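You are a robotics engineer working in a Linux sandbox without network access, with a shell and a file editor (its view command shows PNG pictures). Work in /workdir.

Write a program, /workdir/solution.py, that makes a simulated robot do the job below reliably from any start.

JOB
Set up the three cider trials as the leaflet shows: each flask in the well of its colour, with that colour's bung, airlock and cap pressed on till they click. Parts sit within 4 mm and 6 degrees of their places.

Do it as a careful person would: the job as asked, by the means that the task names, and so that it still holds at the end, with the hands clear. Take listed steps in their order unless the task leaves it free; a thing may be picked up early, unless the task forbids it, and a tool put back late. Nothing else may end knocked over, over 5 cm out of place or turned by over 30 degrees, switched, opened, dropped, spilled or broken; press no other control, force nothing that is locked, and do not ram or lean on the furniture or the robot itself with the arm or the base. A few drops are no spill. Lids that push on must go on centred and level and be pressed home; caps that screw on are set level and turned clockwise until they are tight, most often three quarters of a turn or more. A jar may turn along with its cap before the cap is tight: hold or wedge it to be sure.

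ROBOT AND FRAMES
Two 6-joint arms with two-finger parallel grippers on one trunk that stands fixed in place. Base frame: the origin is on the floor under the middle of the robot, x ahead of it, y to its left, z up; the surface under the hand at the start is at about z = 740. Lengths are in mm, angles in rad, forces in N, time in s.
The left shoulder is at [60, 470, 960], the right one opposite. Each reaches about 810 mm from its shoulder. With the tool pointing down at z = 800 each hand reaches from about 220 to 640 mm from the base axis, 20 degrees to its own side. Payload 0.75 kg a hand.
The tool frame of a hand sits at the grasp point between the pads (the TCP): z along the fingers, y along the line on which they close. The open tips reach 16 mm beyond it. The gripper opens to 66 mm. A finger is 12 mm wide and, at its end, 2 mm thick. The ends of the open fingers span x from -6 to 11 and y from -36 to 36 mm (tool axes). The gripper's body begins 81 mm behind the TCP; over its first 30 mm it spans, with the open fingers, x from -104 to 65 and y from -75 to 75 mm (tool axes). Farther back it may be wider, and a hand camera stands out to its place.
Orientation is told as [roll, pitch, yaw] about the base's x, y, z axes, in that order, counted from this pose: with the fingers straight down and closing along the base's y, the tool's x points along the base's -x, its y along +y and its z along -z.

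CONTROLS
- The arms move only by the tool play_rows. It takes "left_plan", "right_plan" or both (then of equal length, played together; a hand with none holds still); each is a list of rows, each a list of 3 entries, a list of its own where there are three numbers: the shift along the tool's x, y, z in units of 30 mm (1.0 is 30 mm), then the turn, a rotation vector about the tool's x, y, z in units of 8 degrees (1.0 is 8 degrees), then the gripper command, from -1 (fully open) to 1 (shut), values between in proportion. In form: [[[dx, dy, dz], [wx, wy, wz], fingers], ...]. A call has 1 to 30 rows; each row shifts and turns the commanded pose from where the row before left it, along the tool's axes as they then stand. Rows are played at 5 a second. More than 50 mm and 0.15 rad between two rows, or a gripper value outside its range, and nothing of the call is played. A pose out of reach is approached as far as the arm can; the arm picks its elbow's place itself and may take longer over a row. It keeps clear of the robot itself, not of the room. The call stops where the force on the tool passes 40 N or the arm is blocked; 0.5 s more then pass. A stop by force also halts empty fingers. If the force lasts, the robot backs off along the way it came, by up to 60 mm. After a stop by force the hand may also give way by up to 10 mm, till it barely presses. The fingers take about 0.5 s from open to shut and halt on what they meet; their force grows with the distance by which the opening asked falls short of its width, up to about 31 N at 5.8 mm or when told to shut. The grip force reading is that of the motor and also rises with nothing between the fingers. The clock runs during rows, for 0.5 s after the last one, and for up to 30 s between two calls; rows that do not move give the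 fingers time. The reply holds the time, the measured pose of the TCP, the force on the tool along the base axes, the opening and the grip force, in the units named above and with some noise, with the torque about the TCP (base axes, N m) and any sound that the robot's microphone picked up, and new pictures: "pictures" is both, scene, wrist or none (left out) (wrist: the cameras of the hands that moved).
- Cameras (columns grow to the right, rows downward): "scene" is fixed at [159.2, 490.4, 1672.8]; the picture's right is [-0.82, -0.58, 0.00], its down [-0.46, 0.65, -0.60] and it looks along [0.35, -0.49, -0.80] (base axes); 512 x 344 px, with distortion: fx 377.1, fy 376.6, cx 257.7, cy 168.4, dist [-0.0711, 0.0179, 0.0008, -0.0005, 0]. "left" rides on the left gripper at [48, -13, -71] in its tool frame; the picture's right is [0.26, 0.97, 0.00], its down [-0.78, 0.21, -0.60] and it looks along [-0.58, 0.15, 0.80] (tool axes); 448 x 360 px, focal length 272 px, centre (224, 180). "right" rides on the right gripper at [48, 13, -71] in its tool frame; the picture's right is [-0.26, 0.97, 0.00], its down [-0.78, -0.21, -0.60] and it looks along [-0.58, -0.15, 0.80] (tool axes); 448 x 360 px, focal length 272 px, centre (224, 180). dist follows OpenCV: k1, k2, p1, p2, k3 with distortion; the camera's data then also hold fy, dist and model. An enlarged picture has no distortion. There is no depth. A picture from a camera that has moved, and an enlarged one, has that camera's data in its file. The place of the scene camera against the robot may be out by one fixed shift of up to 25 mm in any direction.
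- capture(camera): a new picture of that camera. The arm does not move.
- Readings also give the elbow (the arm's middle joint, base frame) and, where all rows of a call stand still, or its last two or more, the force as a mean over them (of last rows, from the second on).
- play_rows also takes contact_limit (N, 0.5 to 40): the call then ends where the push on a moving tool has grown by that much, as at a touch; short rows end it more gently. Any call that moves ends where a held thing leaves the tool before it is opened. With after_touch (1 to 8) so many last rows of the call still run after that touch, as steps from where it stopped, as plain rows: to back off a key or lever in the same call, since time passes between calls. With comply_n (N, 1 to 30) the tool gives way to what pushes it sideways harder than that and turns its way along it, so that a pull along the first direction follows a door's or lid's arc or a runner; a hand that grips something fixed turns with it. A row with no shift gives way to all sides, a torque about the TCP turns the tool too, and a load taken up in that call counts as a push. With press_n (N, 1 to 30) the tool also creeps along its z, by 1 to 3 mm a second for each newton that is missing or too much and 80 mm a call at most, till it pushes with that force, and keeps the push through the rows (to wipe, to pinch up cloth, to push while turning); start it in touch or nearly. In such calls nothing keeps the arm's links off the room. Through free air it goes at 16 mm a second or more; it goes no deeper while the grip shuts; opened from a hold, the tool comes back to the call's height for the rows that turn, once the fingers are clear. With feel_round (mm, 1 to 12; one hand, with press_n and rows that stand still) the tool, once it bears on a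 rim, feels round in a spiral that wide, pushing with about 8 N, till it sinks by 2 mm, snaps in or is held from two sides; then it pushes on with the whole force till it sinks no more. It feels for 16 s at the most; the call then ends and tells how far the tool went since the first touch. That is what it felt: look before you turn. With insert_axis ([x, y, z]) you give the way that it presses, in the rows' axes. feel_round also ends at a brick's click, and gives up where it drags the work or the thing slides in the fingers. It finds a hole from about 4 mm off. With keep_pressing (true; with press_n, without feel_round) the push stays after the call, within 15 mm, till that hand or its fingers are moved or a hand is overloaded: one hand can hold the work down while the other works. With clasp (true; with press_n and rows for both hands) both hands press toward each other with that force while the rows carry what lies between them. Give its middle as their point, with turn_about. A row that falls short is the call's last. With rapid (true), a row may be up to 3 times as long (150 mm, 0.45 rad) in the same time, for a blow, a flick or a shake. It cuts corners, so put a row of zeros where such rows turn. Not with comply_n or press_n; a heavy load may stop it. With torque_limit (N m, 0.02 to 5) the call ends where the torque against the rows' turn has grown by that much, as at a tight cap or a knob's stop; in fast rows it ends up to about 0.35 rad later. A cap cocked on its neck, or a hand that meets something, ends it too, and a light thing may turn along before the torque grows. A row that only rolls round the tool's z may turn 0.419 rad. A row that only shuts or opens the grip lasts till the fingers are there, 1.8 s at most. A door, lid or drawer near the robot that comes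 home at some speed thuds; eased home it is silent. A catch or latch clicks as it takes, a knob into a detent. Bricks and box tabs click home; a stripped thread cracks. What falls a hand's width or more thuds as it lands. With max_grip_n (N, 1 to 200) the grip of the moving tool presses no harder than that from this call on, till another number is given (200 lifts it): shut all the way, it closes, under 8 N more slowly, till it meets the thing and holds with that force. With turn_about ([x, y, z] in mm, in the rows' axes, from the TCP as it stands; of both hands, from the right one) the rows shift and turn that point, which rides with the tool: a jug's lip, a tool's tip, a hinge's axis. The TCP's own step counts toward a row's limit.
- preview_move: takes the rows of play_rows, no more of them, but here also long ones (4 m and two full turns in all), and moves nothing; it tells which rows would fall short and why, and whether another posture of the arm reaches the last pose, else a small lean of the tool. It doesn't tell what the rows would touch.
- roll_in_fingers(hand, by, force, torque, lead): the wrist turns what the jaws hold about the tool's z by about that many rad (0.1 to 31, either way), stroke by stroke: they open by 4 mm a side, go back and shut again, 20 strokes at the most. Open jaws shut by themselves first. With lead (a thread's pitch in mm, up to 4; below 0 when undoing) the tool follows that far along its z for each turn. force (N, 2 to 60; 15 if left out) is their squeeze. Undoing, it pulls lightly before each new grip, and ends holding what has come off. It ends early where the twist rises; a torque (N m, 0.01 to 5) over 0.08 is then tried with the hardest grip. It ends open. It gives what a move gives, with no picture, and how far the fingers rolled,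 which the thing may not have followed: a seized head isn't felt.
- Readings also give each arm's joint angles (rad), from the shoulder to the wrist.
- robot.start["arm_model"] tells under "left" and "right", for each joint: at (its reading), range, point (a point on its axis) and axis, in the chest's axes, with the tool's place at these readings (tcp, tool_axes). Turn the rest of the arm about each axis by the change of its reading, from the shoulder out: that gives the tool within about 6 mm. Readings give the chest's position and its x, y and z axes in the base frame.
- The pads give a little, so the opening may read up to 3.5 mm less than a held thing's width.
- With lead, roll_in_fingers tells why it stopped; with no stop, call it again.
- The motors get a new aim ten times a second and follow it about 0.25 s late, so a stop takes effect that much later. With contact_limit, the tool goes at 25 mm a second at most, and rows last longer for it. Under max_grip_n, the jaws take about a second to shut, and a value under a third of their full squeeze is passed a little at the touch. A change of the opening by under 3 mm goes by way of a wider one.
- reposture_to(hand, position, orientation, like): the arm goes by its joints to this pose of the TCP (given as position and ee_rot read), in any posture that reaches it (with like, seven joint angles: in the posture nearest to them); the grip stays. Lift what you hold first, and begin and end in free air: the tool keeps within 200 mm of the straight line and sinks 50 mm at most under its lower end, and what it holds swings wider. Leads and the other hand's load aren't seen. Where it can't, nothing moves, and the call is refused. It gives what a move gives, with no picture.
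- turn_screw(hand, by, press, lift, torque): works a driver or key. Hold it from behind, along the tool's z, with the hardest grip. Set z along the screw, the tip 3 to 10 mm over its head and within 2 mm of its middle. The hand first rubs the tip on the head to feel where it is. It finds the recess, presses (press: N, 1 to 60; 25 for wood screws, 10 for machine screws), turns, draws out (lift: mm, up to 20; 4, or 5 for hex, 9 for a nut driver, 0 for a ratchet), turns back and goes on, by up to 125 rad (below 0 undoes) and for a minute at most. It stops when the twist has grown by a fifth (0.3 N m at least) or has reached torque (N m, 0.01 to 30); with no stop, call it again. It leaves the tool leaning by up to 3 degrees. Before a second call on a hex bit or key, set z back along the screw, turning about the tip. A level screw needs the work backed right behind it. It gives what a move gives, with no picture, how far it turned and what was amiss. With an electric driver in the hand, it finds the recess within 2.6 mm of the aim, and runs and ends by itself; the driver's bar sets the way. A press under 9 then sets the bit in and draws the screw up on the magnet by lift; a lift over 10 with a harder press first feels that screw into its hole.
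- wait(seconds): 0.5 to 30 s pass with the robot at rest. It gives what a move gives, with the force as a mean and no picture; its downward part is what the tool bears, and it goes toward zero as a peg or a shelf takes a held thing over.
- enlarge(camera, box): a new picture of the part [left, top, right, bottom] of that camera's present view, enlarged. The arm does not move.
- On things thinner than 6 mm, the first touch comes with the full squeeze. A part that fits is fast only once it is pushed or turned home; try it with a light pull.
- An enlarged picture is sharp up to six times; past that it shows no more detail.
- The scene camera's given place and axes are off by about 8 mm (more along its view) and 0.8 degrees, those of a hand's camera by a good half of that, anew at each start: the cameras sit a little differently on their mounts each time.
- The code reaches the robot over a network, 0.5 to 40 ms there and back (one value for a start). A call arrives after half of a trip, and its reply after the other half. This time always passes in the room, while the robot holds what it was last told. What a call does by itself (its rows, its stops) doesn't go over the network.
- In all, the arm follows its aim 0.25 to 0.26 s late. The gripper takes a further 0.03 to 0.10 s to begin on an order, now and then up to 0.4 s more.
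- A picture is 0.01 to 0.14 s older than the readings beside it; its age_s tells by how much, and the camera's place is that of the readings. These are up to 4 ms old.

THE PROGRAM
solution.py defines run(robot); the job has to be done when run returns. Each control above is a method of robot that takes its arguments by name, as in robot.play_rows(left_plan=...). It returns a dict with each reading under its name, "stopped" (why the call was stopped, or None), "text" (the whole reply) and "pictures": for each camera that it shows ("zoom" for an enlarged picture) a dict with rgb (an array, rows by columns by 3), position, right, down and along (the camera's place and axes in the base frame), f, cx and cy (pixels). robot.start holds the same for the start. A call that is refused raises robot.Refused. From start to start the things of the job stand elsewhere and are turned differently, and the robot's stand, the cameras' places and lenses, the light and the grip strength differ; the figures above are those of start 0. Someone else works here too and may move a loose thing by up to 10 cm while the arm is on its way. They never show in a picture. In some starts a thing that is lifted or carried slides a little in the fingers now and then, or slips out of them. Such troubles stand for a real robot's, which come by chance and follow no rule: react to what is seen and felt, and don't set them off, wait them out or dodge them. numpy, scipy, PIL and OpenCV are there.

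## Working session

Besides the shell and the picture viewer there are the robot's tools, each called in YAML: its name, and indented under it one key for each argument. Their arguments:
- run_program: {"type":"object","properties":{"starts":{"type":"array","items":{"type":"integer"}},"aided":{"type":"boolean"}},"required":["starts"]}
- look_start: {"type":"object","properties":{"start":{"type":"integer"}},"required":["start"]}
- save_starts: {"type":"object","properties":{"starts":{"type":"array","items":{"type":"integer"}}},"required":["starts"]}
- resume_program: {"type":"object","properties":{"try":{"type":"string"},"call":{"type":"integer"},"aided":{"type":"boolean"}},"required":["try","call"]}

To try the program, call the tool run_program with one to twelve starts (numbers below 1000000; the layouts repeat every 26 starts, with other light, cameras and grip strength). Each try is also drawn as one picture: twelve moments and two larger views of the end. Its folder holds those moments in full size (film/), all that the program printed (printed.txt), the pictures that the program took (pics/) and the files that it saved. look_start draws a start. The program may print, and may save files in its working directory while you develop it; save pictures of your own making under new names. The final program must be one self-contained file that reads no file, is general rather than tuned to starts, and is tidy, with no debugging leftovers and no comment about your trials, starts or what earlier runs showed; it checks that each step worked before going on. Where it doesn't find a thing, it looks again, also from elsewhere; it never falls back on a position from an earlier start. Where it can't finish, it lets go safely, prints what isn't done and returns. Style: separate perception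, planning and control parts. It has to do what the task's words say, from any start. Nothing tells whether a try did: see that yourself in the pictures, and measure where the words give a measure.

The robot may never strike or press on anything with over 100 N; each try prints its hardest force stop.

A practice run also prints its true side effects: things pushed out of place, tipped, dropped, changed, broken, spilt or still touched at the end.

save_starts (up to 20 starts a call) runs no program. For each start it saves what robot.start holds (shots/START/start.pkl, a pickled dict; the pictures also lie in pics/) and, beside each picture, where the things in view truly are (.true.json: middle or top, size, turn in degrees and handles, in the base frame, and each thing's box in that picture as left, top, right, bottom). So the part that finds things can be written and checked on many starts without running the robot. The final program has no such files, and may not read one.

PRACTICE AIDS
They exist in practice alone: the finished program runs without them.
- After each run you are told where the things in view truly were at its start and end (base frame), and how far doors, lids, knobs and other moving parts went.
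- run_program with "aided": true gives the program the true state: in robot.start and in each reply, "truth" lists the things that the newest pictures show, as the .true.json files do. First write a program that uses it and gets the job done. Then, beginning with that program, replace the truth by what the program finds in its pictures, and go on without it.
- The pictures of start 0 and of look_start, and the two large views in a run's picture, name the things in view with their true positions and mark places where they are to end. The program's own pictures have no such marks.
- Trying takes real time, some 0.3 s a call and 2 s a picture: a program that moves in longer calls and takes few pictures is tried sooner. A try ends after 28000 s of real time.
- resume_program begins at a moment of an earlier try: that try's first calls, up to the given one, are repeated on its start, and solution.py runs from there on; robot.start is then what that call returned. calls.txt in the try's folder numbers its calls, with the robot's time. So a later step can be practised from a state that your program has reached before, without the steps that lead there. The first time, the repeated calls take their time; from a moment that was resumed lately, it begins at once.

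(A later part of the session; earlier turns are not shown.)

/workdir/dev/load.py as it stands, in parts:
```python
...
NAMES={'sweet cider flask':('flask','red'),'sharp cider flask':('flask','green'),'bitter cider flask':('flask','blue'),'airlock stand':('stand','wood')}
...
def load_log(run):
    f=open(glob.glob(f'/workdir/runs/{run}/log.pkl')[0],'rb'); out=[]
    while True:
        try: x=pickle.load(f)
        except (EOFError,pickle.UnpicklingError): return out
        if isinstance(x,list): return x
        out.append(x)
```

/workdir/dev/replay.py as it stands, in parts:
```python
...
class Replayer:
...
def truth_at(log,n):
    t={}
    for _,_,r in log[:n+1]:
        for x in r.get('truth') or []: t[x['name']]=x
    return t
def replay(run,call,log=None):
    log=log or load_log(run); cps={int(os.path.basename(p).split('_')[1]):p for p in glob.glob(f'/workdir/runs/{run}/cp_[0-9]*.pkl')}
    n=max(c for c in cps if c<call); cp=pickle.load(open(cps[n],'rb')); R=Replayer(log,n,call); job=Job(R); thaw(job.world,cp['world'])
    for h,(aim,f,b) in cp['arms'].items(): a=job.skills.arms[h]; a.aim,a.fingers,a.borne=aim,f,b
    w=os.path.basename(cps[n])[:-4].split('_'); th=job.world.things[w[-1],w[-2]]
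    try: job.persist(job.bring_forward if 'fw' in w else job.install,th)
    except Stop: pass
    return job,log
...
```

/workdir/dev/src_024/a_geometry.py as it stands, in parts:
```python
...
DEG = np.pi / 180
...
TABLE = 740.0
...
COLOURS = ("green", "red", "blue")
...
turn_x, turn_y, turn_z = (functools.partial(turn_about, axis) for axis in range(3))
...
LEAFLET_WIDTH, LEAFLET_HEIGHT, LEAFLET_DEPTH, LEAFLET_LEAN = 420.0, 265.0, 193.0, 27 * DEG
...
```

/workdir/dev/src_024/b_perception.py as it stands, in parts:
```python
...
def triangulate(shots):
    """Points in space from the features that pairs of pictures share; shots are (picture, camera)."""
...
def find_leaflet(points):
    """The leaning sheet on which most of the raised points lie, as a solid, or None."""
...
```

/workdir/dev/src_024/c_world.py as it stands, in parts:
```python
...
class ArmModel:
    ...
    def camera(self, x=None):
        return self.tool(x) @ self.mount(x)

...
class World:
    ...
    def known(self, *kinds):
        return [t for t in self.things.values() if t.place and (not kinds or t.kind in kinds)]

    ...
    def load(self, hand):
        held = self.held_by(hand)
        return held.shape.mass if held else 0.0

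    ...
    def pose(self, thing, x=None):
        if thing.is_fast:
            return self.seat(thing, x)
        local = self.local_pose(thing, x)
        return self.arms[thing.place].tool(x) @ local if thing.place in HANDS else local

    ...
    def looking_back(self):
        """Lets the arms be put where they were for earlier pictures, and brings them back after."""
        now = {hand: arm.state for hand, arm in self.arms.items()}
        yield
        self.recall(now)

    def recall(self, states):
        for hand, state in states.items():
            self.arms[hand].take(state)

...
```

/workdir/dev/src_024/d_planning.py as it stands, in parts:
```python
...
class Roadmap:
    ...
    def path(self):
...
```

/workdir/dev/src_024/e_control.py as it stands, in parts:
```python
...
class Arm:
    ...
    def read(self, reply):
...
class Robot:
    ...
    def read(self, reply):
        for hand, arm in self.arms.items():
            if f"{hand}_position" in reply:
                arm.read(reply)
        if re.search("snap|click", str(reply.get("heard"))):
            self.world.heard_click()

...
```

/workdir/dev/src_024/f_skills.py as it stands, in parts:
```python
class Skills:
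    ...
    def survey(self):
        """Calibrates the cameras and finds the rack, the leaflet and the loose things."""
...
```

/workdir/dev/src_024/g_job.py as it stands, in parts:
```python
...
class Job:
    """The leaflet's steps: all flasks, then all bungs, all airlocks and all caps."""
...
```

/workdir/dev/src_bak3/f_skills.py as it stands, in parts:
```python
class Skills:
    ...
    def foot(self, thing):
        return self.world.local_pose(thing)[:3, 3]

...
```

```bash
cd /workdir; cat dev/replay.py dev/load.py dev/pic.py; head -30 runs/024_start47/notes.txt | cut -c1-250; cat runs/024_start47/printed.txt | head -50; python dev/pic.py 024_start47 4 6 8 10 12 14 16 18 20 22 24 26 28
```

```text
# replay(run, call): the Job as it stood right before that call, by re-running that run's code on the logged replies
import glob,pickle,sys,os,re as _re
_src=os.environ.get('SRC','src')
for _p in sorted(glob.glob(f'/workdir/{_src}/[a-z]_*.py')): exec(compile(open(_p).read(),_p,'exec'))
exec(open('/workdir/dev/load.py').read().split('\n',2)[2])
exec('def thaw'+open('/workdir/dev/rec.py').read().split('def thaw')[1].split('def rel_err')[0])
class Stop(BaseException): pass
class Replayer:
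    class Refused(Exception): pass
    def __init__(s,log,i,end): s.log,s.i,s.end,s.start=log,i,end,log[0][2]
    def __getattr__(s,name):
        def f(**k):
            if s.i+1>=s.end: raise Stop
            s.i+=1; assert s.log[s.i][0]==name,(s.i,name,s.log[s.i][0]); return s.log[s.i][2]
        return f
def truth_at(log,n):
    t={}
    for _,_,r in log[:n+1]:
        for x in r.get('truth') or []: t[x['name']]=x
    return t
def replay(run,call,log=None):
    log=log or load_log(run); cps={int(os.path.basename(p).split('_')[1]):p for p in glob.glob(f'/workdir/runs/{run}/cp_[0-9]*.pkl')}
    n=max(c for c in cps if c<call); cp=pickle.load(open(cps[n],'rb')); R=Replayer(log,n,call); job=Job(R); thaw(job.world,cp['world'])
    for h,(aim,f,b) in cp['arms'].items(): a=job.skills.arms[h]; a.aim,a.fingers,a.borne=aim,f,b
    w=os.path.basename(cps[n])[:-4].split('_'); th=job.world.things[w[-1],w[-2]]
    try: job.persist(job.bring_forward if 'fw' in w else job.install,th)
    except Stop: pass
    return job,log
def picture_of(job,log,call):
    k,r=log[call][1:]; return Picture(k['camera'],list(r['pictures'].values())[0],{h:a.state for h,a in job.world.arms.items()})
def draw(job,pic,things,k=2):
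    w=job.world; pic.sort_colours(w.arms[pic.hand].gains); cam=w.arms[pic.hand].camera(); im=cv2.resize(np.ascontiguousarray(pic.rgb[...,::-1]),None,fx=k,fy=k)
    for t in things:
        m=cv2.resize(pic.masks[t.colour],None,fx=k,fy=k,interpolation=0); im[cv2.morphologyEx(m,cv2.MORPH_GRADIENT,np.ones((2,2)))>0]=(255,255,255)
        P=w.pose(t); pts,_,ok=outline(t.kind,P,pic,cam,w.with_fingers(w.scene_for(t,pic.hand),pic.hand))
        for p,o in zip(pic.project(cam,transform(P,pts)),ok): cv2.circle(im,(int(p[0]*k),int(p[1]*k)),2,(0,255,255) if o else (255,0,255),-1)
    return im
import glob,pickle,sys,json,time,os
for _p in sorted(glob.glob('/workdir/src/[a-z]_*.py')): exec(compile(open(_p).read(),_p,'exec'))
np.set_printoptions(suppress=True,precision=2,linewidth=200)
NAMES={'sweet cider flask':('flask','red'),'sharp cider flask':('flask','green'),'bitter cider flask':('flask','blue'),'airlock stand':('stand','wood')}
for _k in ('bung','airlock','cap'):
    for _c in COLOURS: NAMES[f'{_c} {_k}']=(_k,_c)
def load_log(run):
    f=open(glob.glob(f'/workdir/runs/{run}/log.pkl')[0],'rb'); out=[]
    while True:
        try: x=pickle.load(f)
        except (EOFError,pickle.UnpicklingError): return out
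        if isinstance(x,list): return x
        out.append(x)
# pic.py run out cols call... : montage of the pictures of those calls
import sys,pickle,numpy as np,cv2
exec(open('/workdir/dev/load.py').read())
log=load_log(sys.argv[1]); cols=int(sys.argv[2]); ims=[]
for c in map(int,sys.argv[3:]):
    p=log[c][2].get('pictures') or {}
    for k,v in p.items():
        im=cv2.resize(np.ascontiguousarray(v['rgb'][...,::-1]),(448,360)); cv2.putText(im,f'{c} {log[c][1].get("camera")}',(4,14),0,0.5,(0,255,255)); ims.append(im)
while len(ims)%cols: ims.append(np.zeros_like(ims[0]))
cv2.imwrite('/workdir/dev/m.png',np.vstack([np.hstack(ims[i:i+cols]) for i in range(0,len(ims),cols)]))
[1] open left 66 -> 66.1
[2] travel left n=1 to [ 330.  500. 1060.] z [-0.  0. -1.] off [ 0.4 -0.4 -0.3] [ 0.11  0.11 -0.  ]
[3] open right 66 -> 66.1
[4] travel right n=1 to [ 330. -498. 1057.] z [-0. -0. -1.] off [ 0.5  2.  -2.7] [-0.11  0.17 -0.11]
[5] travel left n=1 to [ 320.  380. 1000.] z [-0.25  0.08 -0.97] off [-0.1  0.   0.4] [-0.06  0.16  0.08]
[7] travel left n=1 to [240. 142. 998.] z [ 0.04 -0.07 -1.  ] off [ 0.3  2.  -1.7] [0.32 0.05 0.37]
[9] travel left n=1 to [ 397.  -21. 1002.] z [ 0.24 -0.35 -0.9 ] off [-2.7 -1.5  2.4] [-0.11 -0.2  -0.63]
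[11] travel left n=1 to [ 479.  378. 1000.] z [-0.2   0.15 -0.97] off [-1.  -1.5  0.2] [-0.25 -0.15  0.1 ]
[13] travel left n=1 to [322. -20. 999.] z [ 0.   -0.08 -1.  ] off [ 1.8 -0.1 -0.8] [0.17 0.24 0.22]
[15] travel left n=1 to [ 478.  619. 1000.] z [-0.22  0.13 -0.97] off [-1.8 -1.2 -0.1] [-0.05 -0.09 -0.26]
[17] travel right n=1 to [ 320. -462. 1002.] z [-0.26 -0.01 -0.97] off [-0.  -1.6  1.7] [ 0.  -0.1  0.3]
[19] travel right n=1 to [ 479. -459.  999.] z [-0.26 -0.01 -0.97] off [-1.4  1.  -0.6] [-0.    0.01 -0.  ]
[21] travel right n=1 to [322.  18. 999.] z [ 0.2   0.36 -0.91] off [ 2.  -1.7 -1.1] [-0.62  0.09  0.13]
[23] travel right n=1 to [ 478. -141.  999.] z [ 0.41  0.1  -0.91] off [-1.9 -1.1 -1. ] [ 0.15  0.05 -0.2 ]
[25] travel right n=1 to [ 242. -219.  999.] z [ 0.02  0.09 -1.  ] off [ 2.2  1.1 -1.2] [ 0.36 -0.18 -0.26]
[27] travel right n=1 to [ 240. -379. 1001.] z [-0.26 -0.01 -0.97] off [-0.4  1.4  0.6] [ 0.17 -0.1   0.49]
[29] travel left n=1 to [ 243.  540. 1059.] z [-0.26  0.02 -0.97] off [ 2.72  0.24 -1.46] [ 0.1  -0.11  0.09]
[31] travel right n=1 to [322.  17. 998.] z [ 0.02  0.42 -0.91] off [ 1.7  -3.07 -1.57] [-0.18  0.3  -0.72]
[34] travel right n=1 to [ 483. -377. 1000.] z [ 0.33 -0.26 -0.91] off [3.33 3.06 0.29] [-0.19  0.08  0.61]
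[35] around right 
[36] travel left n=1 to [ 240.  380. 1000.] z [ 0.07  0.03 -1.  ] off [ 0.33 -0.22  0.18] [-0.4   0.35 -0.01]
[37] around left gb+ bb+ ga+ ba+
[38] travel left n=1 to [ 557.  379. 1001.] z [ 0.42 -0.07 -0.91] off [-2.73 -0.61  1.37] [ 0.18 -0.12 -0.01]
[39] around left gb+ gc+
[40] travel left n=2 to [ 243.  -18. 1000.] z [-0.03 -0.42 -0.91] off [2.66 1.83 0.36] [ 0.15 -0.13 -0.02]
[41] around left bw+
[42] travel right n=1 to [ 322. -380.  999.] z [ 0.36 -0.22 -0.91] off [ 1.58  0.06 -0.87] [-0.02  0.08 -0.27]
[43] around right rf+
[44] travel left n=1 to [240. 219. 998.] z [ 0.02 -0.09 -1.  ] off [-0.41 -1.2  -2.3 ] [-0.35 -0.35 -0.1 ]
[45] around left gw+ rw+ bw- gf+ rb+ ga+ ra+
Not done: the green flask is not in place; no hand can bring the green flask to its place.
Not done: the red flask is not in place; no hand can bring the red flask to its place.
Not done: the blue flask is not in place; the blue flask is nowhere to be seen.
Not done: the green bung is not in place; what it goes on is not there.
Not done: the red bung is not in place; what it goes on is not there.
Not done: the blue bung is not in place; what it goes on is not there.
Not done: the green airlock is not in place; what it goes on is not there.
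Not done: the red airlock is not in place; what it goes on is not there.
Not done: the blue airlock is not in place; what it goes on is not there.
Not done: the green cap is not in place; what it goes on is not there.
Not done: the red cap is not in place; what it goes on is not there.
Not done: the blue cap is not in place; what it goes on is not there.
1419s 496 calls; relay ga | relay ra | 101:no hand can bring the green flask to its pla | 101:no hand can bring the green flask to its pla | 101:no hand can bring the green flask to its pla | 101:no hand can bring the green flask to its pla | 101:no hand can bring the green flask to its pla | 101:no hand can bring the green flask to its pla | 101:no hand can bring the green flask to its pla | 101:no hand can bring the red flask to its place | 101:no hand can bring the red flask to its place | 101:no hand can bring the red flask to its place | 101:no hand can bring the red flask to its place | 101:no hand can bring the red flask to its place | 101:no hand can bring the red flask to its place | 101:no hand can bring the red flask to its place | 178:the blue flask is nowhere to be seen | 229:the blue flask is nowhere to be seen | 278:the blue flask is nowhere to be seen | 339:the blue flask is nowhere to be
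```

View /workdir/dev/m.png

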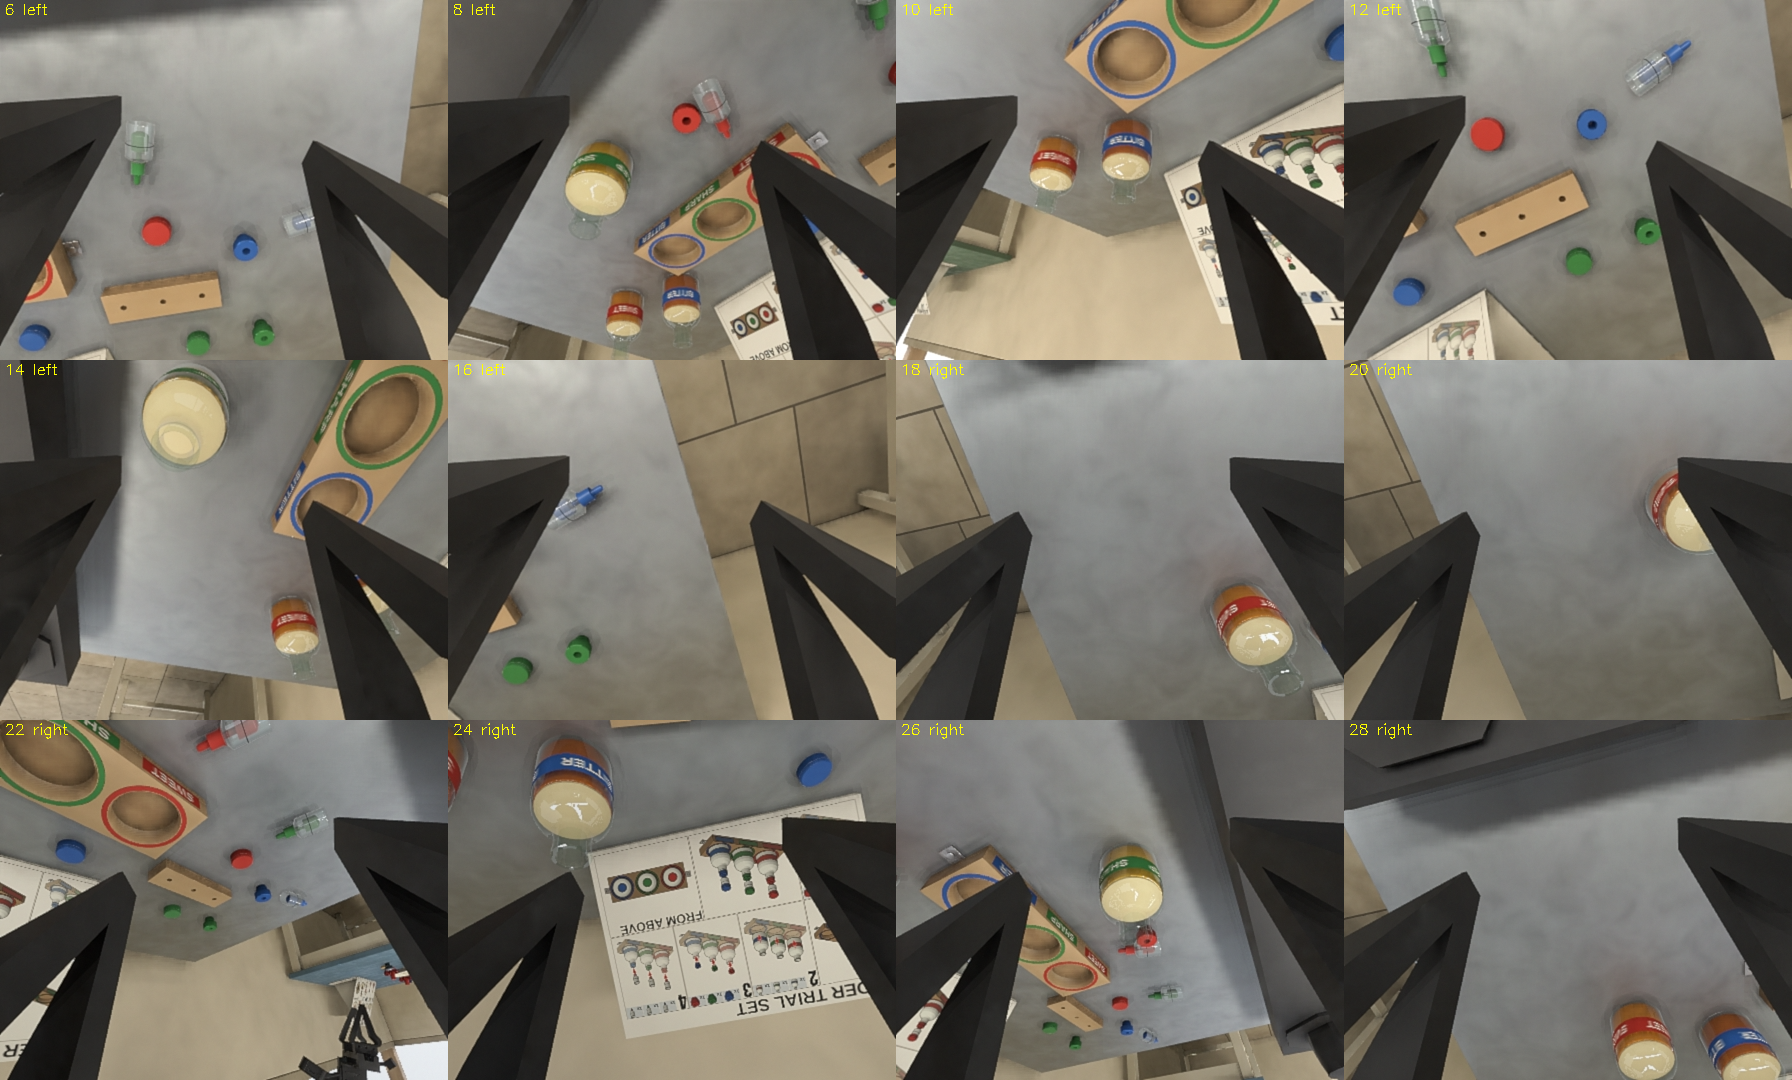

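```bash
cd /workdir; cat > dev/lf1.py <<'EOF'
exec(open('/workdir/dev/replay.py').read())
out={}
for d in sorted(glob.glob('/workdir/runs/02[34]_*')):
    run=os.path.basename(d); log=load_log(run)
    job=Job(Replayer(log,0,10**6)); w=job.world
    store=[]
    def loc(pictures):
        shots=[]
        with w.looking_back():
            for p in pictures:
                w.recall(p.states); shots.append((p,w.arms[p.hand].camera()))
        store.append((triangulate(shots),[(dict(rgb=p.rgb,f=p.focal,cx=p.centre[0],cy=p.centre[1]),c,w.arms[p.hand].gains) for p,c in shots],[w.pose(t)[:3,3] for t in w.known('well')]))
        w.leaflet=find_leaflet(store[-1][0])
        if w.leaflet and len(w.known('well'))==3: raise Stop
    w.locate_leaflet=loc
    try: job.skills.survey()
    except Stop: pass
    except AssertionError as e: print('order',e)
    tr=truth_at(log,len(log)); lf=[t for n,t in tr.items() if 'leaflet' in n][0]; rk=[t for n,t in tr.items() if 'rack' in n][0]
    out[run]=(store,lf,rk)
    print(run,len(store),[len(s[0]) for s in store],'true',lf['centre'],lf['yaw'],'rack',rk['centre'],rk['yaw'],'est',None if not w.leaflet else w.leaflet.corners[:4].mean(0).round(),flush=True)
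pickle.dump(out,open('/workdir/dev/lf.pkl','wb'))
EOF
OMP_NUM_THREADS=1 python dev/lf1.py
```

```text
Traceback (most recent call last):
  File "/workdir/dev/lf1.py", line 19, in <module>
    tr=truth_at(log,len(log)); lf=[t for n,t in tr.items() if 'leaflet' in n][0]; rk=[t for n,t in tr.items() if 'rack' in n][0]
                                                                                     ~~~~~~~~~~~~~~~~~~~~~~~~~~~~~~~~~~~~~~~~^^^
IndexError: list index out of range
```

```bash
cd /workdir; python - <<'EOF'
exec(open('/workdir/dev/load.py').read())
log=load_log('024_start47')
for t in log[0][2]['truth']: print(t)
print(log[0][2]['pictures']['scene'].keys())
EOF
ls shots | head -40
```

```text
{'name': 'sweet cider flask', 'centre': [558.0, -350.0, 805.0], 'size': [80.0, 80.0, 130.0], 'yaw': -26.0, 'tilt': 0, 'foot_top_z': [740.0, 870.0]}
{'name': 'sharp cider flask', 'centre': [298.0, -50.0, 805.0], 'size': [80.0, 80.0, 130.0], 'yaw': 21.0, 'tilt': 0, 'foot_top_z': [740.0, 870.0]}
{'name': 'bitter cider flask', 'centre': [607.0, -216.0, 805.0], 'size': [80.0, 80.0, 130.0], 'yaw': 109.0, 'tilt': 0, 'foot_top_z': [740.0, 870.0]}
{'name': 'red bung', 'centre': [329.0, 85.0, 754.0], 'size': [34.0, 32.0, 29.0], 'yaw': -24.0, 'tilt': 0, 'foot_top_z': [740.0, 769.0]}
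{'name': 'red airlock', 'centre': [355.0, 114.0, 756.0], 'size': [32.0, 31.0, 76.0], 'yaw': 71.0, 'tilt': 90, 'foot_top_z': [733.0, 778.0]}
{'name': 'red cap', 'centre': [483.0, 296.0, 748.0], 'size': [39.0, 39.0, 16.0], 'yaw': 19.0, 'tilt': 0, 'foot_top_z': [740.0, 756.0]}
{'name': 'green bung', 'centre': [691.0, 429.0, 754.0], 'size': [34.0, 32.0, 29.0], 'yaw': 107.0, 'tilt': 0, 'foot_top_z': [740.0, 769.0]}
{'name': 'green airlock', 'centre': [372.0, 298.0, 756.0], 'size': [32.0, 31.0, 76.0], 'yaw': -106.0, 'tilt': 90, 'foot_top_z': [740.0, 771.0]}
{'name': 'green cap', 'centre': [703.0, 322.0, 748.0], 'size': [39.0, 39.0, 16.0], 'yaw': 32.0, 'tilt': 0, 'foot_top_z': [740.0, 756.0]}
{'name': 'blue bung', 'centre': [522.0, 414.0, 754.0], 'size': [34.0, 32.0, 29.0], 'yaw': 6.0, 'tilt': 0, 'foot_top_z': [740.0, 769.0]}
{'name': 'blue airlock', 'centre': [493.0, 512.0, 756.0], 'size': [32.0, 31.0, 76.0], 'yaw': 12.0, 'tilt': 90, 'foot_top_z': [740.0, 771.0]}
{'name': 'blue cap', 'centre': [637.0, 78.0, 748.0], 'size': [39.0, 39.0, 16.0], 'yaw': -80.0, 'tilt': 0, 'foot_top_z': [740.0, 756.0]}
{'name': 'airlock stand', 'centre': [595.0, 285.0, 750.0], 'size': [170.0, 52.0, 20.0], 'yaw': -90.0, 'tilt': 0, 'foot_top_z': [740.0, 760.0]}
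dict_keys(['position', 'right', 'down', 'along', 'f', 'cx', 'cy', 'fy', 'dist', 'model', 'age_s', 'rgb'])
0
1
10
11
12
13
14
15
16
17
18
19
2
20
21
22
23
24
25
3
4
5
6
7
8
9
```

```bash
cd /workdir; python - <<'EOF'
import json,glob
for s in range(26):
    ts={}
    for p in glob.glob(f'shots/{s}/**/*.true.json',recursive=True):
        d=json.load(open(p)); d=d if isinstance(d,list) else d.get('things',d)
        for t in d: ts[t['name']]=t
    print(s,[(n,t.get('centre'),t.get('size'),t.get('yaw')) for n,t in ts.items() if not any(k in n for k in('flask','bung','airlock','cap'))])
EOF
python - <<'EOF'
exec(open('/workdir/dev/load.py').read())
for d in sorted(glob.glob('/workdir/runs/02[34]_*')):
    run=os.path.basename(d); log=load_log(run); t={}
    for _,_,r in log:
        for x in r.get('truth') or []: t[x['name']]=x
    cp=pickle.load(open(d+'/cp_survey.pkl','rb'))['world']
    L=cp['leaflet']; wells=[cp['things']['well',c]['base'][:3,3].round() for c in COLOURS]
    print(run,[(n,x['centre'],x['yaw']) for n,x in t.items() if n not in NAMES],'est',L[[0,2]].round().tolist(),np.mean(wells,0).round())
EOF
```

```text
0 []
1 [('cider trial leaflet', [728.0, -70.0, 873.0], [420.0, 193.0, 265.0], -86.0)]
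2 [('cider trial leaflet', [800.0, -45.0, 873.0], [420.0, 193.0, 265.0], -95.0)]
3 []
4 []
5 [('cider trial leaflet', [791.0, -93.0, 873.0], [420.0, 193.0, 265.0], -95.0)]
6 []
7 []
8 []
9 []
10 []
11 []
12 []
13 []
14 []
15 [('cider trial leaflet', [771.0, 18.0, 873.0], [420.0, 193.0, 265.0], -89.0)]
16 [('cider trial leaflet', [716.0, -263.0, 873.0], [420.0, 193.0, 265.0], -90.0)]
17 []
18 [('cider trial leaflet', [777.0, 89.0, 873.0], [420.0, 193.0, 265.0], -85.0)]
19 []
20 []
21 []
22 []
23 []
24 []
25 [('cider trial leaflet', [756.0, -104.0, 873.0], [420.0, 193.0, 265.0], -103.0)]
023_start26 [('cider trial leaflet', [807.0, -11.0, 873.0], -89.0)] est [[713.0, -216.0, 740.0], [906.0, -210.0, 740.0]] [541. -52. 772.]
023_start30 [('cider trial leaflet', [806.0, 67.0, 873.0], -92.0)] est [[703.0, -198.0, 740.0], [896.0, -207.0, 740.0]] [494.  -1. 772.]
023_start35 [('cider trial leaflet', [795.0, 48.0, 873.0], -95.0)] est [[691.0, -159.0, 740.0], [884.0, -174.0, 740.0]] [497.  -3. 772.]
023_start37 [('cider trial leaflet', [819.0, -86.0, 873.0], -89.0)] est [[728.0, -312.0, 740.0], [921.0, -309.0, 740.0]] [551. -36. 772.]
023_start38 [('cider trial leaflet', [854.0, -78.0, 873.0], -73.0)] est [[825.0, -305.0, 740.0], [1010.0, -249.0, 740.0]] [ 541. -150.  772.]
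023_start40 [('cider trial leaflet', [802.0, -2.0, 873.0], -91.0)] est [[707.0, -267.0, 740.0], [900.0, -272.0, 740.0]] [497.   1. 772.]
023_start41 [('cider trial leaflet', [771.0, 18.0, 873.0], -89.0)] est [[679.0, -197.0, 740.0], [872.0, -192.0, 740.0]] [493.  -2. 772.]
023_start46 [('cider trial leaflet', [830.0, -58.0, 873.0], -89.0)] est [[734.0, -319.0, 740.0], [927.0, -319.0, 740.0]] [545. -50. 772.]
024_start27 [('cider trial leaflet', [728.0, -70.0, 873.0], -86.0)] est [[650.0, -298.0, 740.0], [842.0, -281.0, 740.0]] [490.   2. 772.]
024_start28 [('cider trial leaflet', [800.0, -45.0, 873.0], -95.0)] est [[681.0, -250.0, 740.0], [874.0, -265.0, 740.0]] [493. -99. 772.]
024_start42 [('cider trial leaflet', [716.0, -263.0, 873.0], -90.0)] est [[612.0, -477.0, 740.0], [805.0, -477.0, 740.0]] [ 492. -198.  772.]
024_start44 [('cider trial leaflet', [776.0, 89.0, 873.0], -85.0)] est [[709.0, -151.0, 740.0], [901.0, -133.0, 740.0]] [495.  12. 772.]
024_start45 [('cider trial leaflet', [801.0, -17.0, 873.0], -104.0)] est [[629.0, -297.0, 740.0], [814.0, -350.0, 740.0]] [494.   8. 772.]
024_start47 [('cider trial leaflet', [812.0, -21.0, 873.0], -82.0)] est [[425.0, -248.0, 740.0], [617.0, -250.0, 740.0]] [492.  -1. 772.]
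024_start48 [('cider trial leaflet', [796.0, -119.0, 873.0], -91.0)] est [[697.0, -321.0, 740.0], [890.0, -323.0, 740.0]] [496. -96. 772.]
024_start50 [('cider trial leaflet', [779.0, -155.0, 873.0], -88.0)] est [[690.0, -402.0, 740.0], [883.0, -392.0, 740.0]] [ 489. -155.  772.]
024_start51 [('cider trial leaflet', [756.0, -104.0, 873.0], -103.0)] est [[576.0, -422.0, 740.0], [764.0, -467.0, 740.0]] [492.   5. 772.]
024_start52 [('cider trial leaflet', [807.0, -11.0, 873.0], -89.0)] est [[718.0, -417.0, 740.0], [910.0, -410.0, 740.0]] [539. -55. 772.]
024_start61 [('cider trial leaflet', [795.0, 48.0, 873.0], -95.0)] est [[686.0, -216.0, 740.0], [879.0, -228.0, 740.0]] [485.  -2. 772.]
024_start63 [('cider trial leaflet', [819.0, -85.0, 873.0], -89.0)] est [[719.0, -290.0, 740.0], [912.0, -295.0, 740.0]] [546. -40. 772.]
```

```bash
cd /workdir; sed -i "s/rk=\[t for n,t in tr.items() if 'rack' in n\]\[0\]/rk=dict(centre=0,yaw=0)/" dev/lf1.py; OMP_NUM_THREADS=1 python dev/lf1.py
```

```text
023_start26 1 [336] true [807.0, -11.0, 873.0] -89.0 rack 0 0 est [803.  -3. 740.]
023_start30 1 [184] true [806.0, 67.0, 873.0] -92.0 rack 0 0 est [810.  35. 740.]
order (28, 'play_rows', 'capture')
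023_start35 0 [] true [795.0, 48.0, 873.0] -95.0 rack 0 0 est None
023_start37 1 [213] true [819.0, -86.0, 873.0] -89.0 rack 0 0 est [821. -88. 740.]
023_start38 1 [239] true [854.0, -78.0, 873.0] -73.0 rack 0 0 est [856. -75. 740.]
023_start40 1 [221] true [802.0, -2.0, 873.0] -91.0 rack 0 0 est [810. -29. 740.]
023_start41 1 [225] true [771.0, 18.0, 873.0] -89.0 rack 0 0 est [770.  21. 740.]
023_start46 1 [159] true [830.0, -58.0, 873.0] -89.0 rack 0 0 est [830. -36. 740.]
024_start27 1 [198] true [728.0, -70.0, 873.0] -86.0 rack 0 0 est [726. -66. 740.]
024_start28 1 [108] true [800.0, -45.0, 873.0] -95.0 rack 0 0 est [794. -44. 740.]
024_start42 1 [358] true [716.0, -263.0, 873.0] -90.0 rack 0 0 est [ 709. -266.  740.]
024_start44 1 [119] true [776.0, 89.0, 873.0] -85.0 rack 0 0 est [784.  77. 740.]
024_start45 1 [168] true [801.0, -17.0, 873.0] -104.0 rack 0 0 est [795. -68. 740.]
024_start47 3 [141, 154, 168] true [812.0, -21.0, 873.0] -82.0 rack 0 0 est [523.   7. 740.]
024_start48 1 [183] true [796.0, -119.0, 873.0] -91.0 rack 0 0 est [ 796. -107.  740.]
024_start50 1 [194] true [779.0, -155.0, 873.0] -88.0 rack 0 0 est [ 774. -167.  740.]
024_start51 1 [221] true [756.0, -104.0, 873.0] -103.0 rack 0 0 est [ 735. -175.  740.]
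024_start52 1 [144] true [807.0, -11.0, 873.0] -89.0 rack 0 0 est [ 803. -107.  740.]
024_start61 1 [162] true [795.0, 48.0, 873.0] -95.0 rack 0 0 est [797.  18. 740.]
024_start63 1 [153] true [819.0, -85.0, 873.0] -89.0 rack 0 0 est [821. -79. 740.]
```

```bash
cd /workdir; cat > dev/lf2.py <<'EOF'
exec(open('/workdir/dev/load.py').read())
D=pickle.load(open('/workdir/dev/lf.pkl','rb'))
import matplotlib; matplotlib.use('Agg'); import matplotlib.pyplot as plt
fig,ax=plt.subplots(4,5,figsize=(20,14)); ax=ax.ravel(); k=0
for run,(store,lf,rk) in D.items():
    if not store: continue
    pts,shots,wells=store[-1]
    p=pts[(pts[:,2]>755)&(pts[:,2]<1005)]
    yaw=(lf['yaw']+90)*DEG; loc=(p-lf['centre'])@turn_z(yaw); foot=loc[:,0]+96.5-(p[:,2]-TABLE)*np.tan(LEAFLET_LEAN)
    on=np.abs(foot)<10
    print(run,len(p),'on sheet',on.sum(),np.percentile(loc[on,1],[0,100]).round() if on.any() else '', 'behind',(p[:,0]>np.mean(wells,0)[0]+90).sum())
    a=ax[k]; k+=1; a.scatter(p[:,0],p[:,1],c=on,s=8,cmap='coolwarm'); a.set_title(run); a.set_xlim(200,1100); a.set_ylim(-600,600); a.scatter(*np.array(wells)[:,:2].T,c='g')
plt.tight_layout(); plt.savefig('/workdir/dev/m.png',dpi=70)
EOF
python dev/lf2.py
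```

```text
Traceback (most recent call last):
  File "/workdir/dev/lf2.py", line 3, in <module>
    import matplotlib; matplotlib.use('Agg'); import matplotlib.pyplot as plt
    ^^^^^^^^^^^^^^^^^
ModuleNotFoundError: No module named 'matplotlib'
```

```bash
cd /workdir; cat > dev/lf2.py <<'EOF'
exec(open('/workdir/dev/load.py').read())
D=pickle.load(open('/workdir/dev/lf.pkl','rb'))
for run,(store,lf,rk) in D.items():
    if not store: continue
    pts,shots,wells=store[-1]
    p=pts[(pts[:,2]>755)&(pts[:,2]<1005)]
    yaw=(lf['yaw']+90)*DEG; loc=(p-lf['centre'])@turn_z(yaw); foot=loc[:,0]+96.5-(p[:,2]-TABLE)*np.tan(LEAFLET_LEAN)
    on=np.abs(foot)<12
    print(run,len(p),'on sheet',on.sum(),np.percentile(loc[on,1],[0,100]).round() if on.any() else '', 'foot',np.median(foot[on]).round(1),'behind',(p[:,0]>np.mean(wells,0)[0]+90).sum())
    if '47' in run: print(np.column_stack([p,foot,loc[:,1]])[p[:,0]>580].round())
EOF
python dev/lf2.py
```

```text
023_start26 271 on sheet 111 [-191.  204.] foot -2.2 behind 138
023_start30 147 on sheet 46 [-198.  186.] foot 4.1 behind 68
023_start37 189 on sheet 104 [-204.  193.] foot 1.9 behind 120
023_start38 199 on sheet 78 [-200.  330.] foot 1.8 behind 103
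023_start40 195 on sheet 104 [-206.  187.] foot 5.3 behind 132
023_start41 175 on sheet 74 [-187.  238.] foot -0.7 behind 92
023_start46 136 on sheet 59 [-123.  147.] foot 1.1 behind 67
024_start27 180 on sheet 118 [-178.  194.] foot -1.4 behind 153
024_start28 82 on sheet 20 [-190.  193.] foot -5.1 behind 30
024_start42 313 on sheet 207 [-302.  198.] foot -7.1 behind 248
024_start44 101 on sheet 42 [-206.  182.] foot 7.2 behind 52
024_start45 147 on sheet 81 [-202.  179.] foot 4.2 behind 99
024_start47 129 on sheet 24 [-193.  138.] foot -2.0 behind 39
[[ 607.  215.  760.  -84.  262.]
 [ 590.  346.  760.  -82.  395.]
 [ 604.  362.  758.  -66.  408.]
 [ 604.  362.  758.  -66.  408.]
 [ 685.  434.  758.   25.  468.]
 [ 685.  434.  771.   18.  468.]
 [ 598.  363.  764.  -74.  410.]
 [ 684.  420.  757.   23.  455.]
 [ 604. -170.  802. -162. -119.]
 [ 771. -206.  803.   -2. -177.]
 [ 771. -206.  803.   -2. -177.]
 [ 770. -188.  802.    0. -159.]
 [ 783. -200.  813.    5. -173.]
 [ 772. -167.  813.   -1. -139.]
 [ 793.  106.  838.   46.  128.]
 [ 581. -181.  795. -182. -126.]
 [ 767. -210.  797.   -4. -180.]
 [ 764. -202.  789.   -1. -173.]
 [ 769. -206.  803.   -4. -177.]
 [ 769. -206.  803.   -4. -177.]
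 [ 774. -209.  810.   -3. -181.]
 [ 779. -200.  814.    1. -172.]
 [ 768. -188.  802.   -2. -159.]
 [ 768. -188.  802.   -2. -159.]
 [ 768. -188.  802.   -2. -159.]
 [ 816. -216.  877.    4. -193.]
 [ 809. -198.  871.    2. -175.]
 [ 818. -198.  888.    3. -176.]
 [ 733.  -47.  777.   -4.  -15.]
 [ 723.  -37.  764.   -6.   -3.]
 [ 719.  -28.  783.  -18.    6.]
 [ 737.  -16.  793.   -4.   16.]
 [ 733.   20.  799.   -5.   52.]
 [ 850.  -31.  985.    8.  -15.]
 [ 702.   88.  758.   -6.  123.]
 [ 603.  361.  761.  -68.  408.]
 [ 834.  110.  984.   12.  127.]
 [ 832.  121.  984.   11.  138.]
 [ 789.  262.  845.   59.  284.]
 [ 601.  218.  760.  -89.  266.]]
024_start48 157 on sheet 79 [-192.  211.] foot -0.1 behind 106
024_start50 145 on sheet 84 [-206.  195.] foot -5.2 behind 101
024_start51 187 on sheet 97 [-218.  117.] foot -4.2 behind 117
024_start52 104 on sheet 29 [-195.   12.] foot -4.4 behind 34
024_start61 138 on sheet 39 [-358.  166.] foot 5.4 behind 76
024_start63 125 on sheet 50 [-183.  342.] foot 5.0 behind 56
```

```bash
cd /workdir; grep -H "slipped" runs/*/notes.txt | grep -v END | cut -c1-150; python - <<'EOF'
exec(open('/workdir/dev/load.py').read())
import re
for d in sorted(glob.glob('/workdir/runs/0[12]*_*')):
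    if not os.path.exists(d+'/notes.txt'): continue
    hits=re.findall(r'\[(\d+)\] SETBACK in (\w+): the (\w+) (\w+) slipped',open(d+'/notes.txt').read())
    if not hits: continue
    log=load_log(os.path.basename(d))
    for c,where,col,kind in hits:
        c=int(c); name=[n for n,k in NAMES.items() if k==(kind,col)][0]
        k,r=log[c][1:]; hand='left' if 'left_plan' in k else 'right'
        prev=next(log[i][2] for i in range(c-1,0,-1) if 'left_position' in log[i][2])
        after=next((t for _,_,r2 in log[c+1:] for t in r2.get('truth') or [] if t['name']==name),None)
        print(d[14:],c,where,name,'rows',len(k[hand+'_plan']),'from',prev[hand+'_position'],'to',r[hand+'_position'],r['stopped'],r.get('heard'),'->',after and (after['centre'],after['tilt'],after['yaw'],after['foot_top_z']))
EOF
```

```text
runs/022_start6/notes.txt:[451] SETBACK in put_home: the green cap slipped out of the fingers
runs/023_start30/notes.txt:[109] SETBACK in take: the red flask slipped out of the fingers
runs/024_start28/notes.txt:[82] SETBACK in take: the green flask slipped out of the fingers
runs/024_start28/notes.txt:[168] SETBACK in take: the blue flask slipped out of the fingers
runs/024_start42/notes.txt:[280] SETBACK in put_home: the red bung slipped out of the fingers
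runs/024_start61/notes.txt:[403] SETBACK in put_home: the red airlock slipped out of the fingers
022_start6 451 put_home green cap rows 18 from [475.9, 367.0, 802.4] to [519.6, 265.8, 948.6] stopped in row 12 (left hand): the held thing left the tool; the commanded pose is now the measured one None -> ([540.0, 358.0, 748.0], 0, -95.0, [740.0, 756.0])
023_start30 109 take sweet cider flask rows 7 from [270.6, -92.8, 861.7] to [271.6, -95.5, 921.5] None None -> ([268.0, -90.0, 805.0], 0, -73.0, [740.0, 870.0])
024_start28 82 take sharp cider flask rows 7 from [455.2, -497.3, 861.7] to [459.1, -496.5, 913.5] stopped in row 7 (right hand): the held thing left the tool; the commanded pose is now the measured one None -> ([454.0, -497.0, 805.0], 0, 85.0, [740.0, 870.0])
024_start28 168 take bitter cider flask rows 7 from [594.7, -211.4, 861.4] to [598.4, -207.9, 924.0] stopped in row 7 (right hand): the held thing left the tool; the commanded pose is now the measured one None -> ([615.0, -197.0, 805.0], 0, 79.0, [740.0, 870.0])
024_start42 280 put_home red bung rows 19 from [455.3, 232.3, 822.3] to [443.8, 157.7, 1034.8] stopped in row 15 (left hand): the held thing left the tool; the commanded pose is now the measured one thud, thud -> ([423.0, 200.0, 755.0], 68, -151.0, [730.0, 780.0])
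024_start61 403 put_home red airlock rows 18 from [554.6, -539.7, 806.8] to [635.8, -254.4, 966.7] stopped in row 18 (right hand): the held thing left the tool; the commanded pose is now the measured one thud -> ([651.0, -159.0, 756.0], 90, -5.0, [740.0, 772.0])
```

```bash
cd /workdir; cat dev/ed.py dev/build.py; grep -n "LYING_KINDS\|REST_HEIGHT\|is_lying\|lying(\|resting_pose\|resting_spread" src/*.py | cut -c1-190; python - <<'EOF'
import json,glob
for s in range(26):
    ts={}
    for p in glob.glob(f'/workdir/shots/{s}/**/*.true.json',recursive=True):
        d=json.load(open(p)); d=d if isinstance(d,list) else d.get('things',d)
        for t in d: ts[t['name']]=t
    x=[(n,t.get('centre'),t.get('tilt')) for n,t in ts.items() if (('airlock' in n and 'stand' not in n and abs(t['tilt']-90)>3) or (('bung' in n or 'cap' in n) and (t['tilt']>2 or t['foot_top_z'][0]>741)))]
    if x: print(s,x,ts.get('airlock stand',{}).get('centre'))
EOF
```

```text
class Ed:
    def __init__(s,n): import glob; s.p=glob.glob(f'/workdir/src/{n}_*.py')[0] if len(n)==1 else n; s.s=open(s.p).read()
    def __enter__(s): return s
    def __exit__(s,t,*a):
        if t is None: open(s.p,'w').write(s.s)
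    def rep(s,old,new):
        assert s.s.count(old)==1,(s.s.count(old),old); s.s=s.s.replace(old,new)
    def all(s,old,new):
        assert old in s.s,old; s.s=s.s.replace(old,new)
    def between(s,a,b,new):
        i=s.s.index(a); j=s.s.index(b,i) if b else len(s.s); s.s=s.s[:i]+new+s.s[j:]
import sys,glob
parts=sorted(glob.glob('/workdir/src/[a-z]_*.py'))+[f'/workdir/dev/{n}.py' for n in sys.argv[1:]]
open('/workdir/solution.py','w').write('\n\n'.join(open(p).read().strip('\n')+'\n' for p in parts))
src/a_geometry.py:110:def lying(azimuth):
src/a_geometry.py:210:REST_HEIGHT = {"flask": 0, "bung": 0, "airlock": 16, "cap": 0, "well": RACK_HEIGHT, "stand": 10}
src/a_geometry.py:211:LYING_KINDS = ("airlock", "stand")
src/b_perception.py:301:def resting_pose(kind, position, azimuth=0.0, floor=TABLE):
src/b_perception.py:302:    axes = lying(azimuth) if kind in LYING_KINDS else np.eye(3)
src/b_perception.py:303:    return make_pose([position[0], position[1], floor + REST_HEIGHT[kind]], axes)
src/b_perception.py:306:def is_lying(pose):
src/b_perception.py:310:def resting_spread(pose, across, height, tilt):
src/b_perception.py:311:    return np.array([across, across, height, tilt, 0.5 if is_lying(pose) else tilt])
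src/b_perception.py:322:    z = TABLE + REST_HEIGHT[kind] + (7 if kind == "stand" else 0)
src/b_perception.py:337:        guesses.append((response[i, j], resting_pose(kind, (xs[i], ys[j]), azimuth)))
src/b_perception.py:360:            guesses += [resting_pose(kind, spot + away @ [28, side, 0]) for side in (0, -22, 22)]
src/b_perception.py:369:                guesses.append(resting_pose(kind, spot, floor=floor))
src/b_perception.py:371:                guesses += [resting_pose(kind, spot - 21 * lying(azimuth)[:, 2], azimuth, floor)
src/c_world.py:231:        return min([TABLE] + floors, key=lambda floor: abs(floor + REST_HEIGHT[kind] - pose[2, 3]))
src/c_world.py:294:        spin = make_pose(axes=turn_z(np.arctan2(-pose[2, 0], pose[2, 1]) if is_lying(pose) else 0.0))
src/c_world.py:299:            height = TABLE + REST_HEIGHT[thing.kind] if place == "table" else self.seat(thing)[2, 3]
src/c_world.py:300:            tipping = [2] if is_lying(pose) else [0, 1]
src/c_world.py:432:            spread = resting_spread(guess, 20, 4 * doubt, 1.5 * DEG * doubt)
src/c_world.py:450:        thing.base = resting_pose(thing.kind, sighting.pose[:3, 3], azimuth_of(sighting.pose[:3, 2]), floor)
src/c_world.py:452:        if is_lying(thing.base) != is_lying(sighting.pose):
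src/c_world.py:454:        self.estimate.fade(thing.numbers, 0.0, resting_spread(thing.base, 30, height, tilt))
src/d_planning.py:127:            spins = np.arange(-150, -29, 3) if is_lying(pose) else np.arange(0, 360, 7.5)
src/d_planning.py:349:            grip for grip in GRIPS[thing.kind] if thing.kind not in LYING_KINDS or abs(grip.pose[2, 2]) < 0.7]))
src/d_planning.py:383:        azimuths = np.arange(0, 2 * np.pi, 30 * DEG) if thing.kind in LYING_KINDS else [0.0]
src/d_planning.py:384:        step = 50 if thing.kind in LYING_KINDS else 30
src/d_planning.py:387:                pose = resting_pose(thing.kind, (x, y), azimuth)
src/d_planning.py:399:                again = Site(self.world, thing.kind, pose, later, spins=[-90] if is_lying(pose) else range(0, 360, 15))
12 [('blue airlock', [544.0, 24.0, 784.0], 0)] None
15 [('blue airlock', [542.0, 327.0, 760.0], 97)] [595.0, 285.0, 750.0]
```

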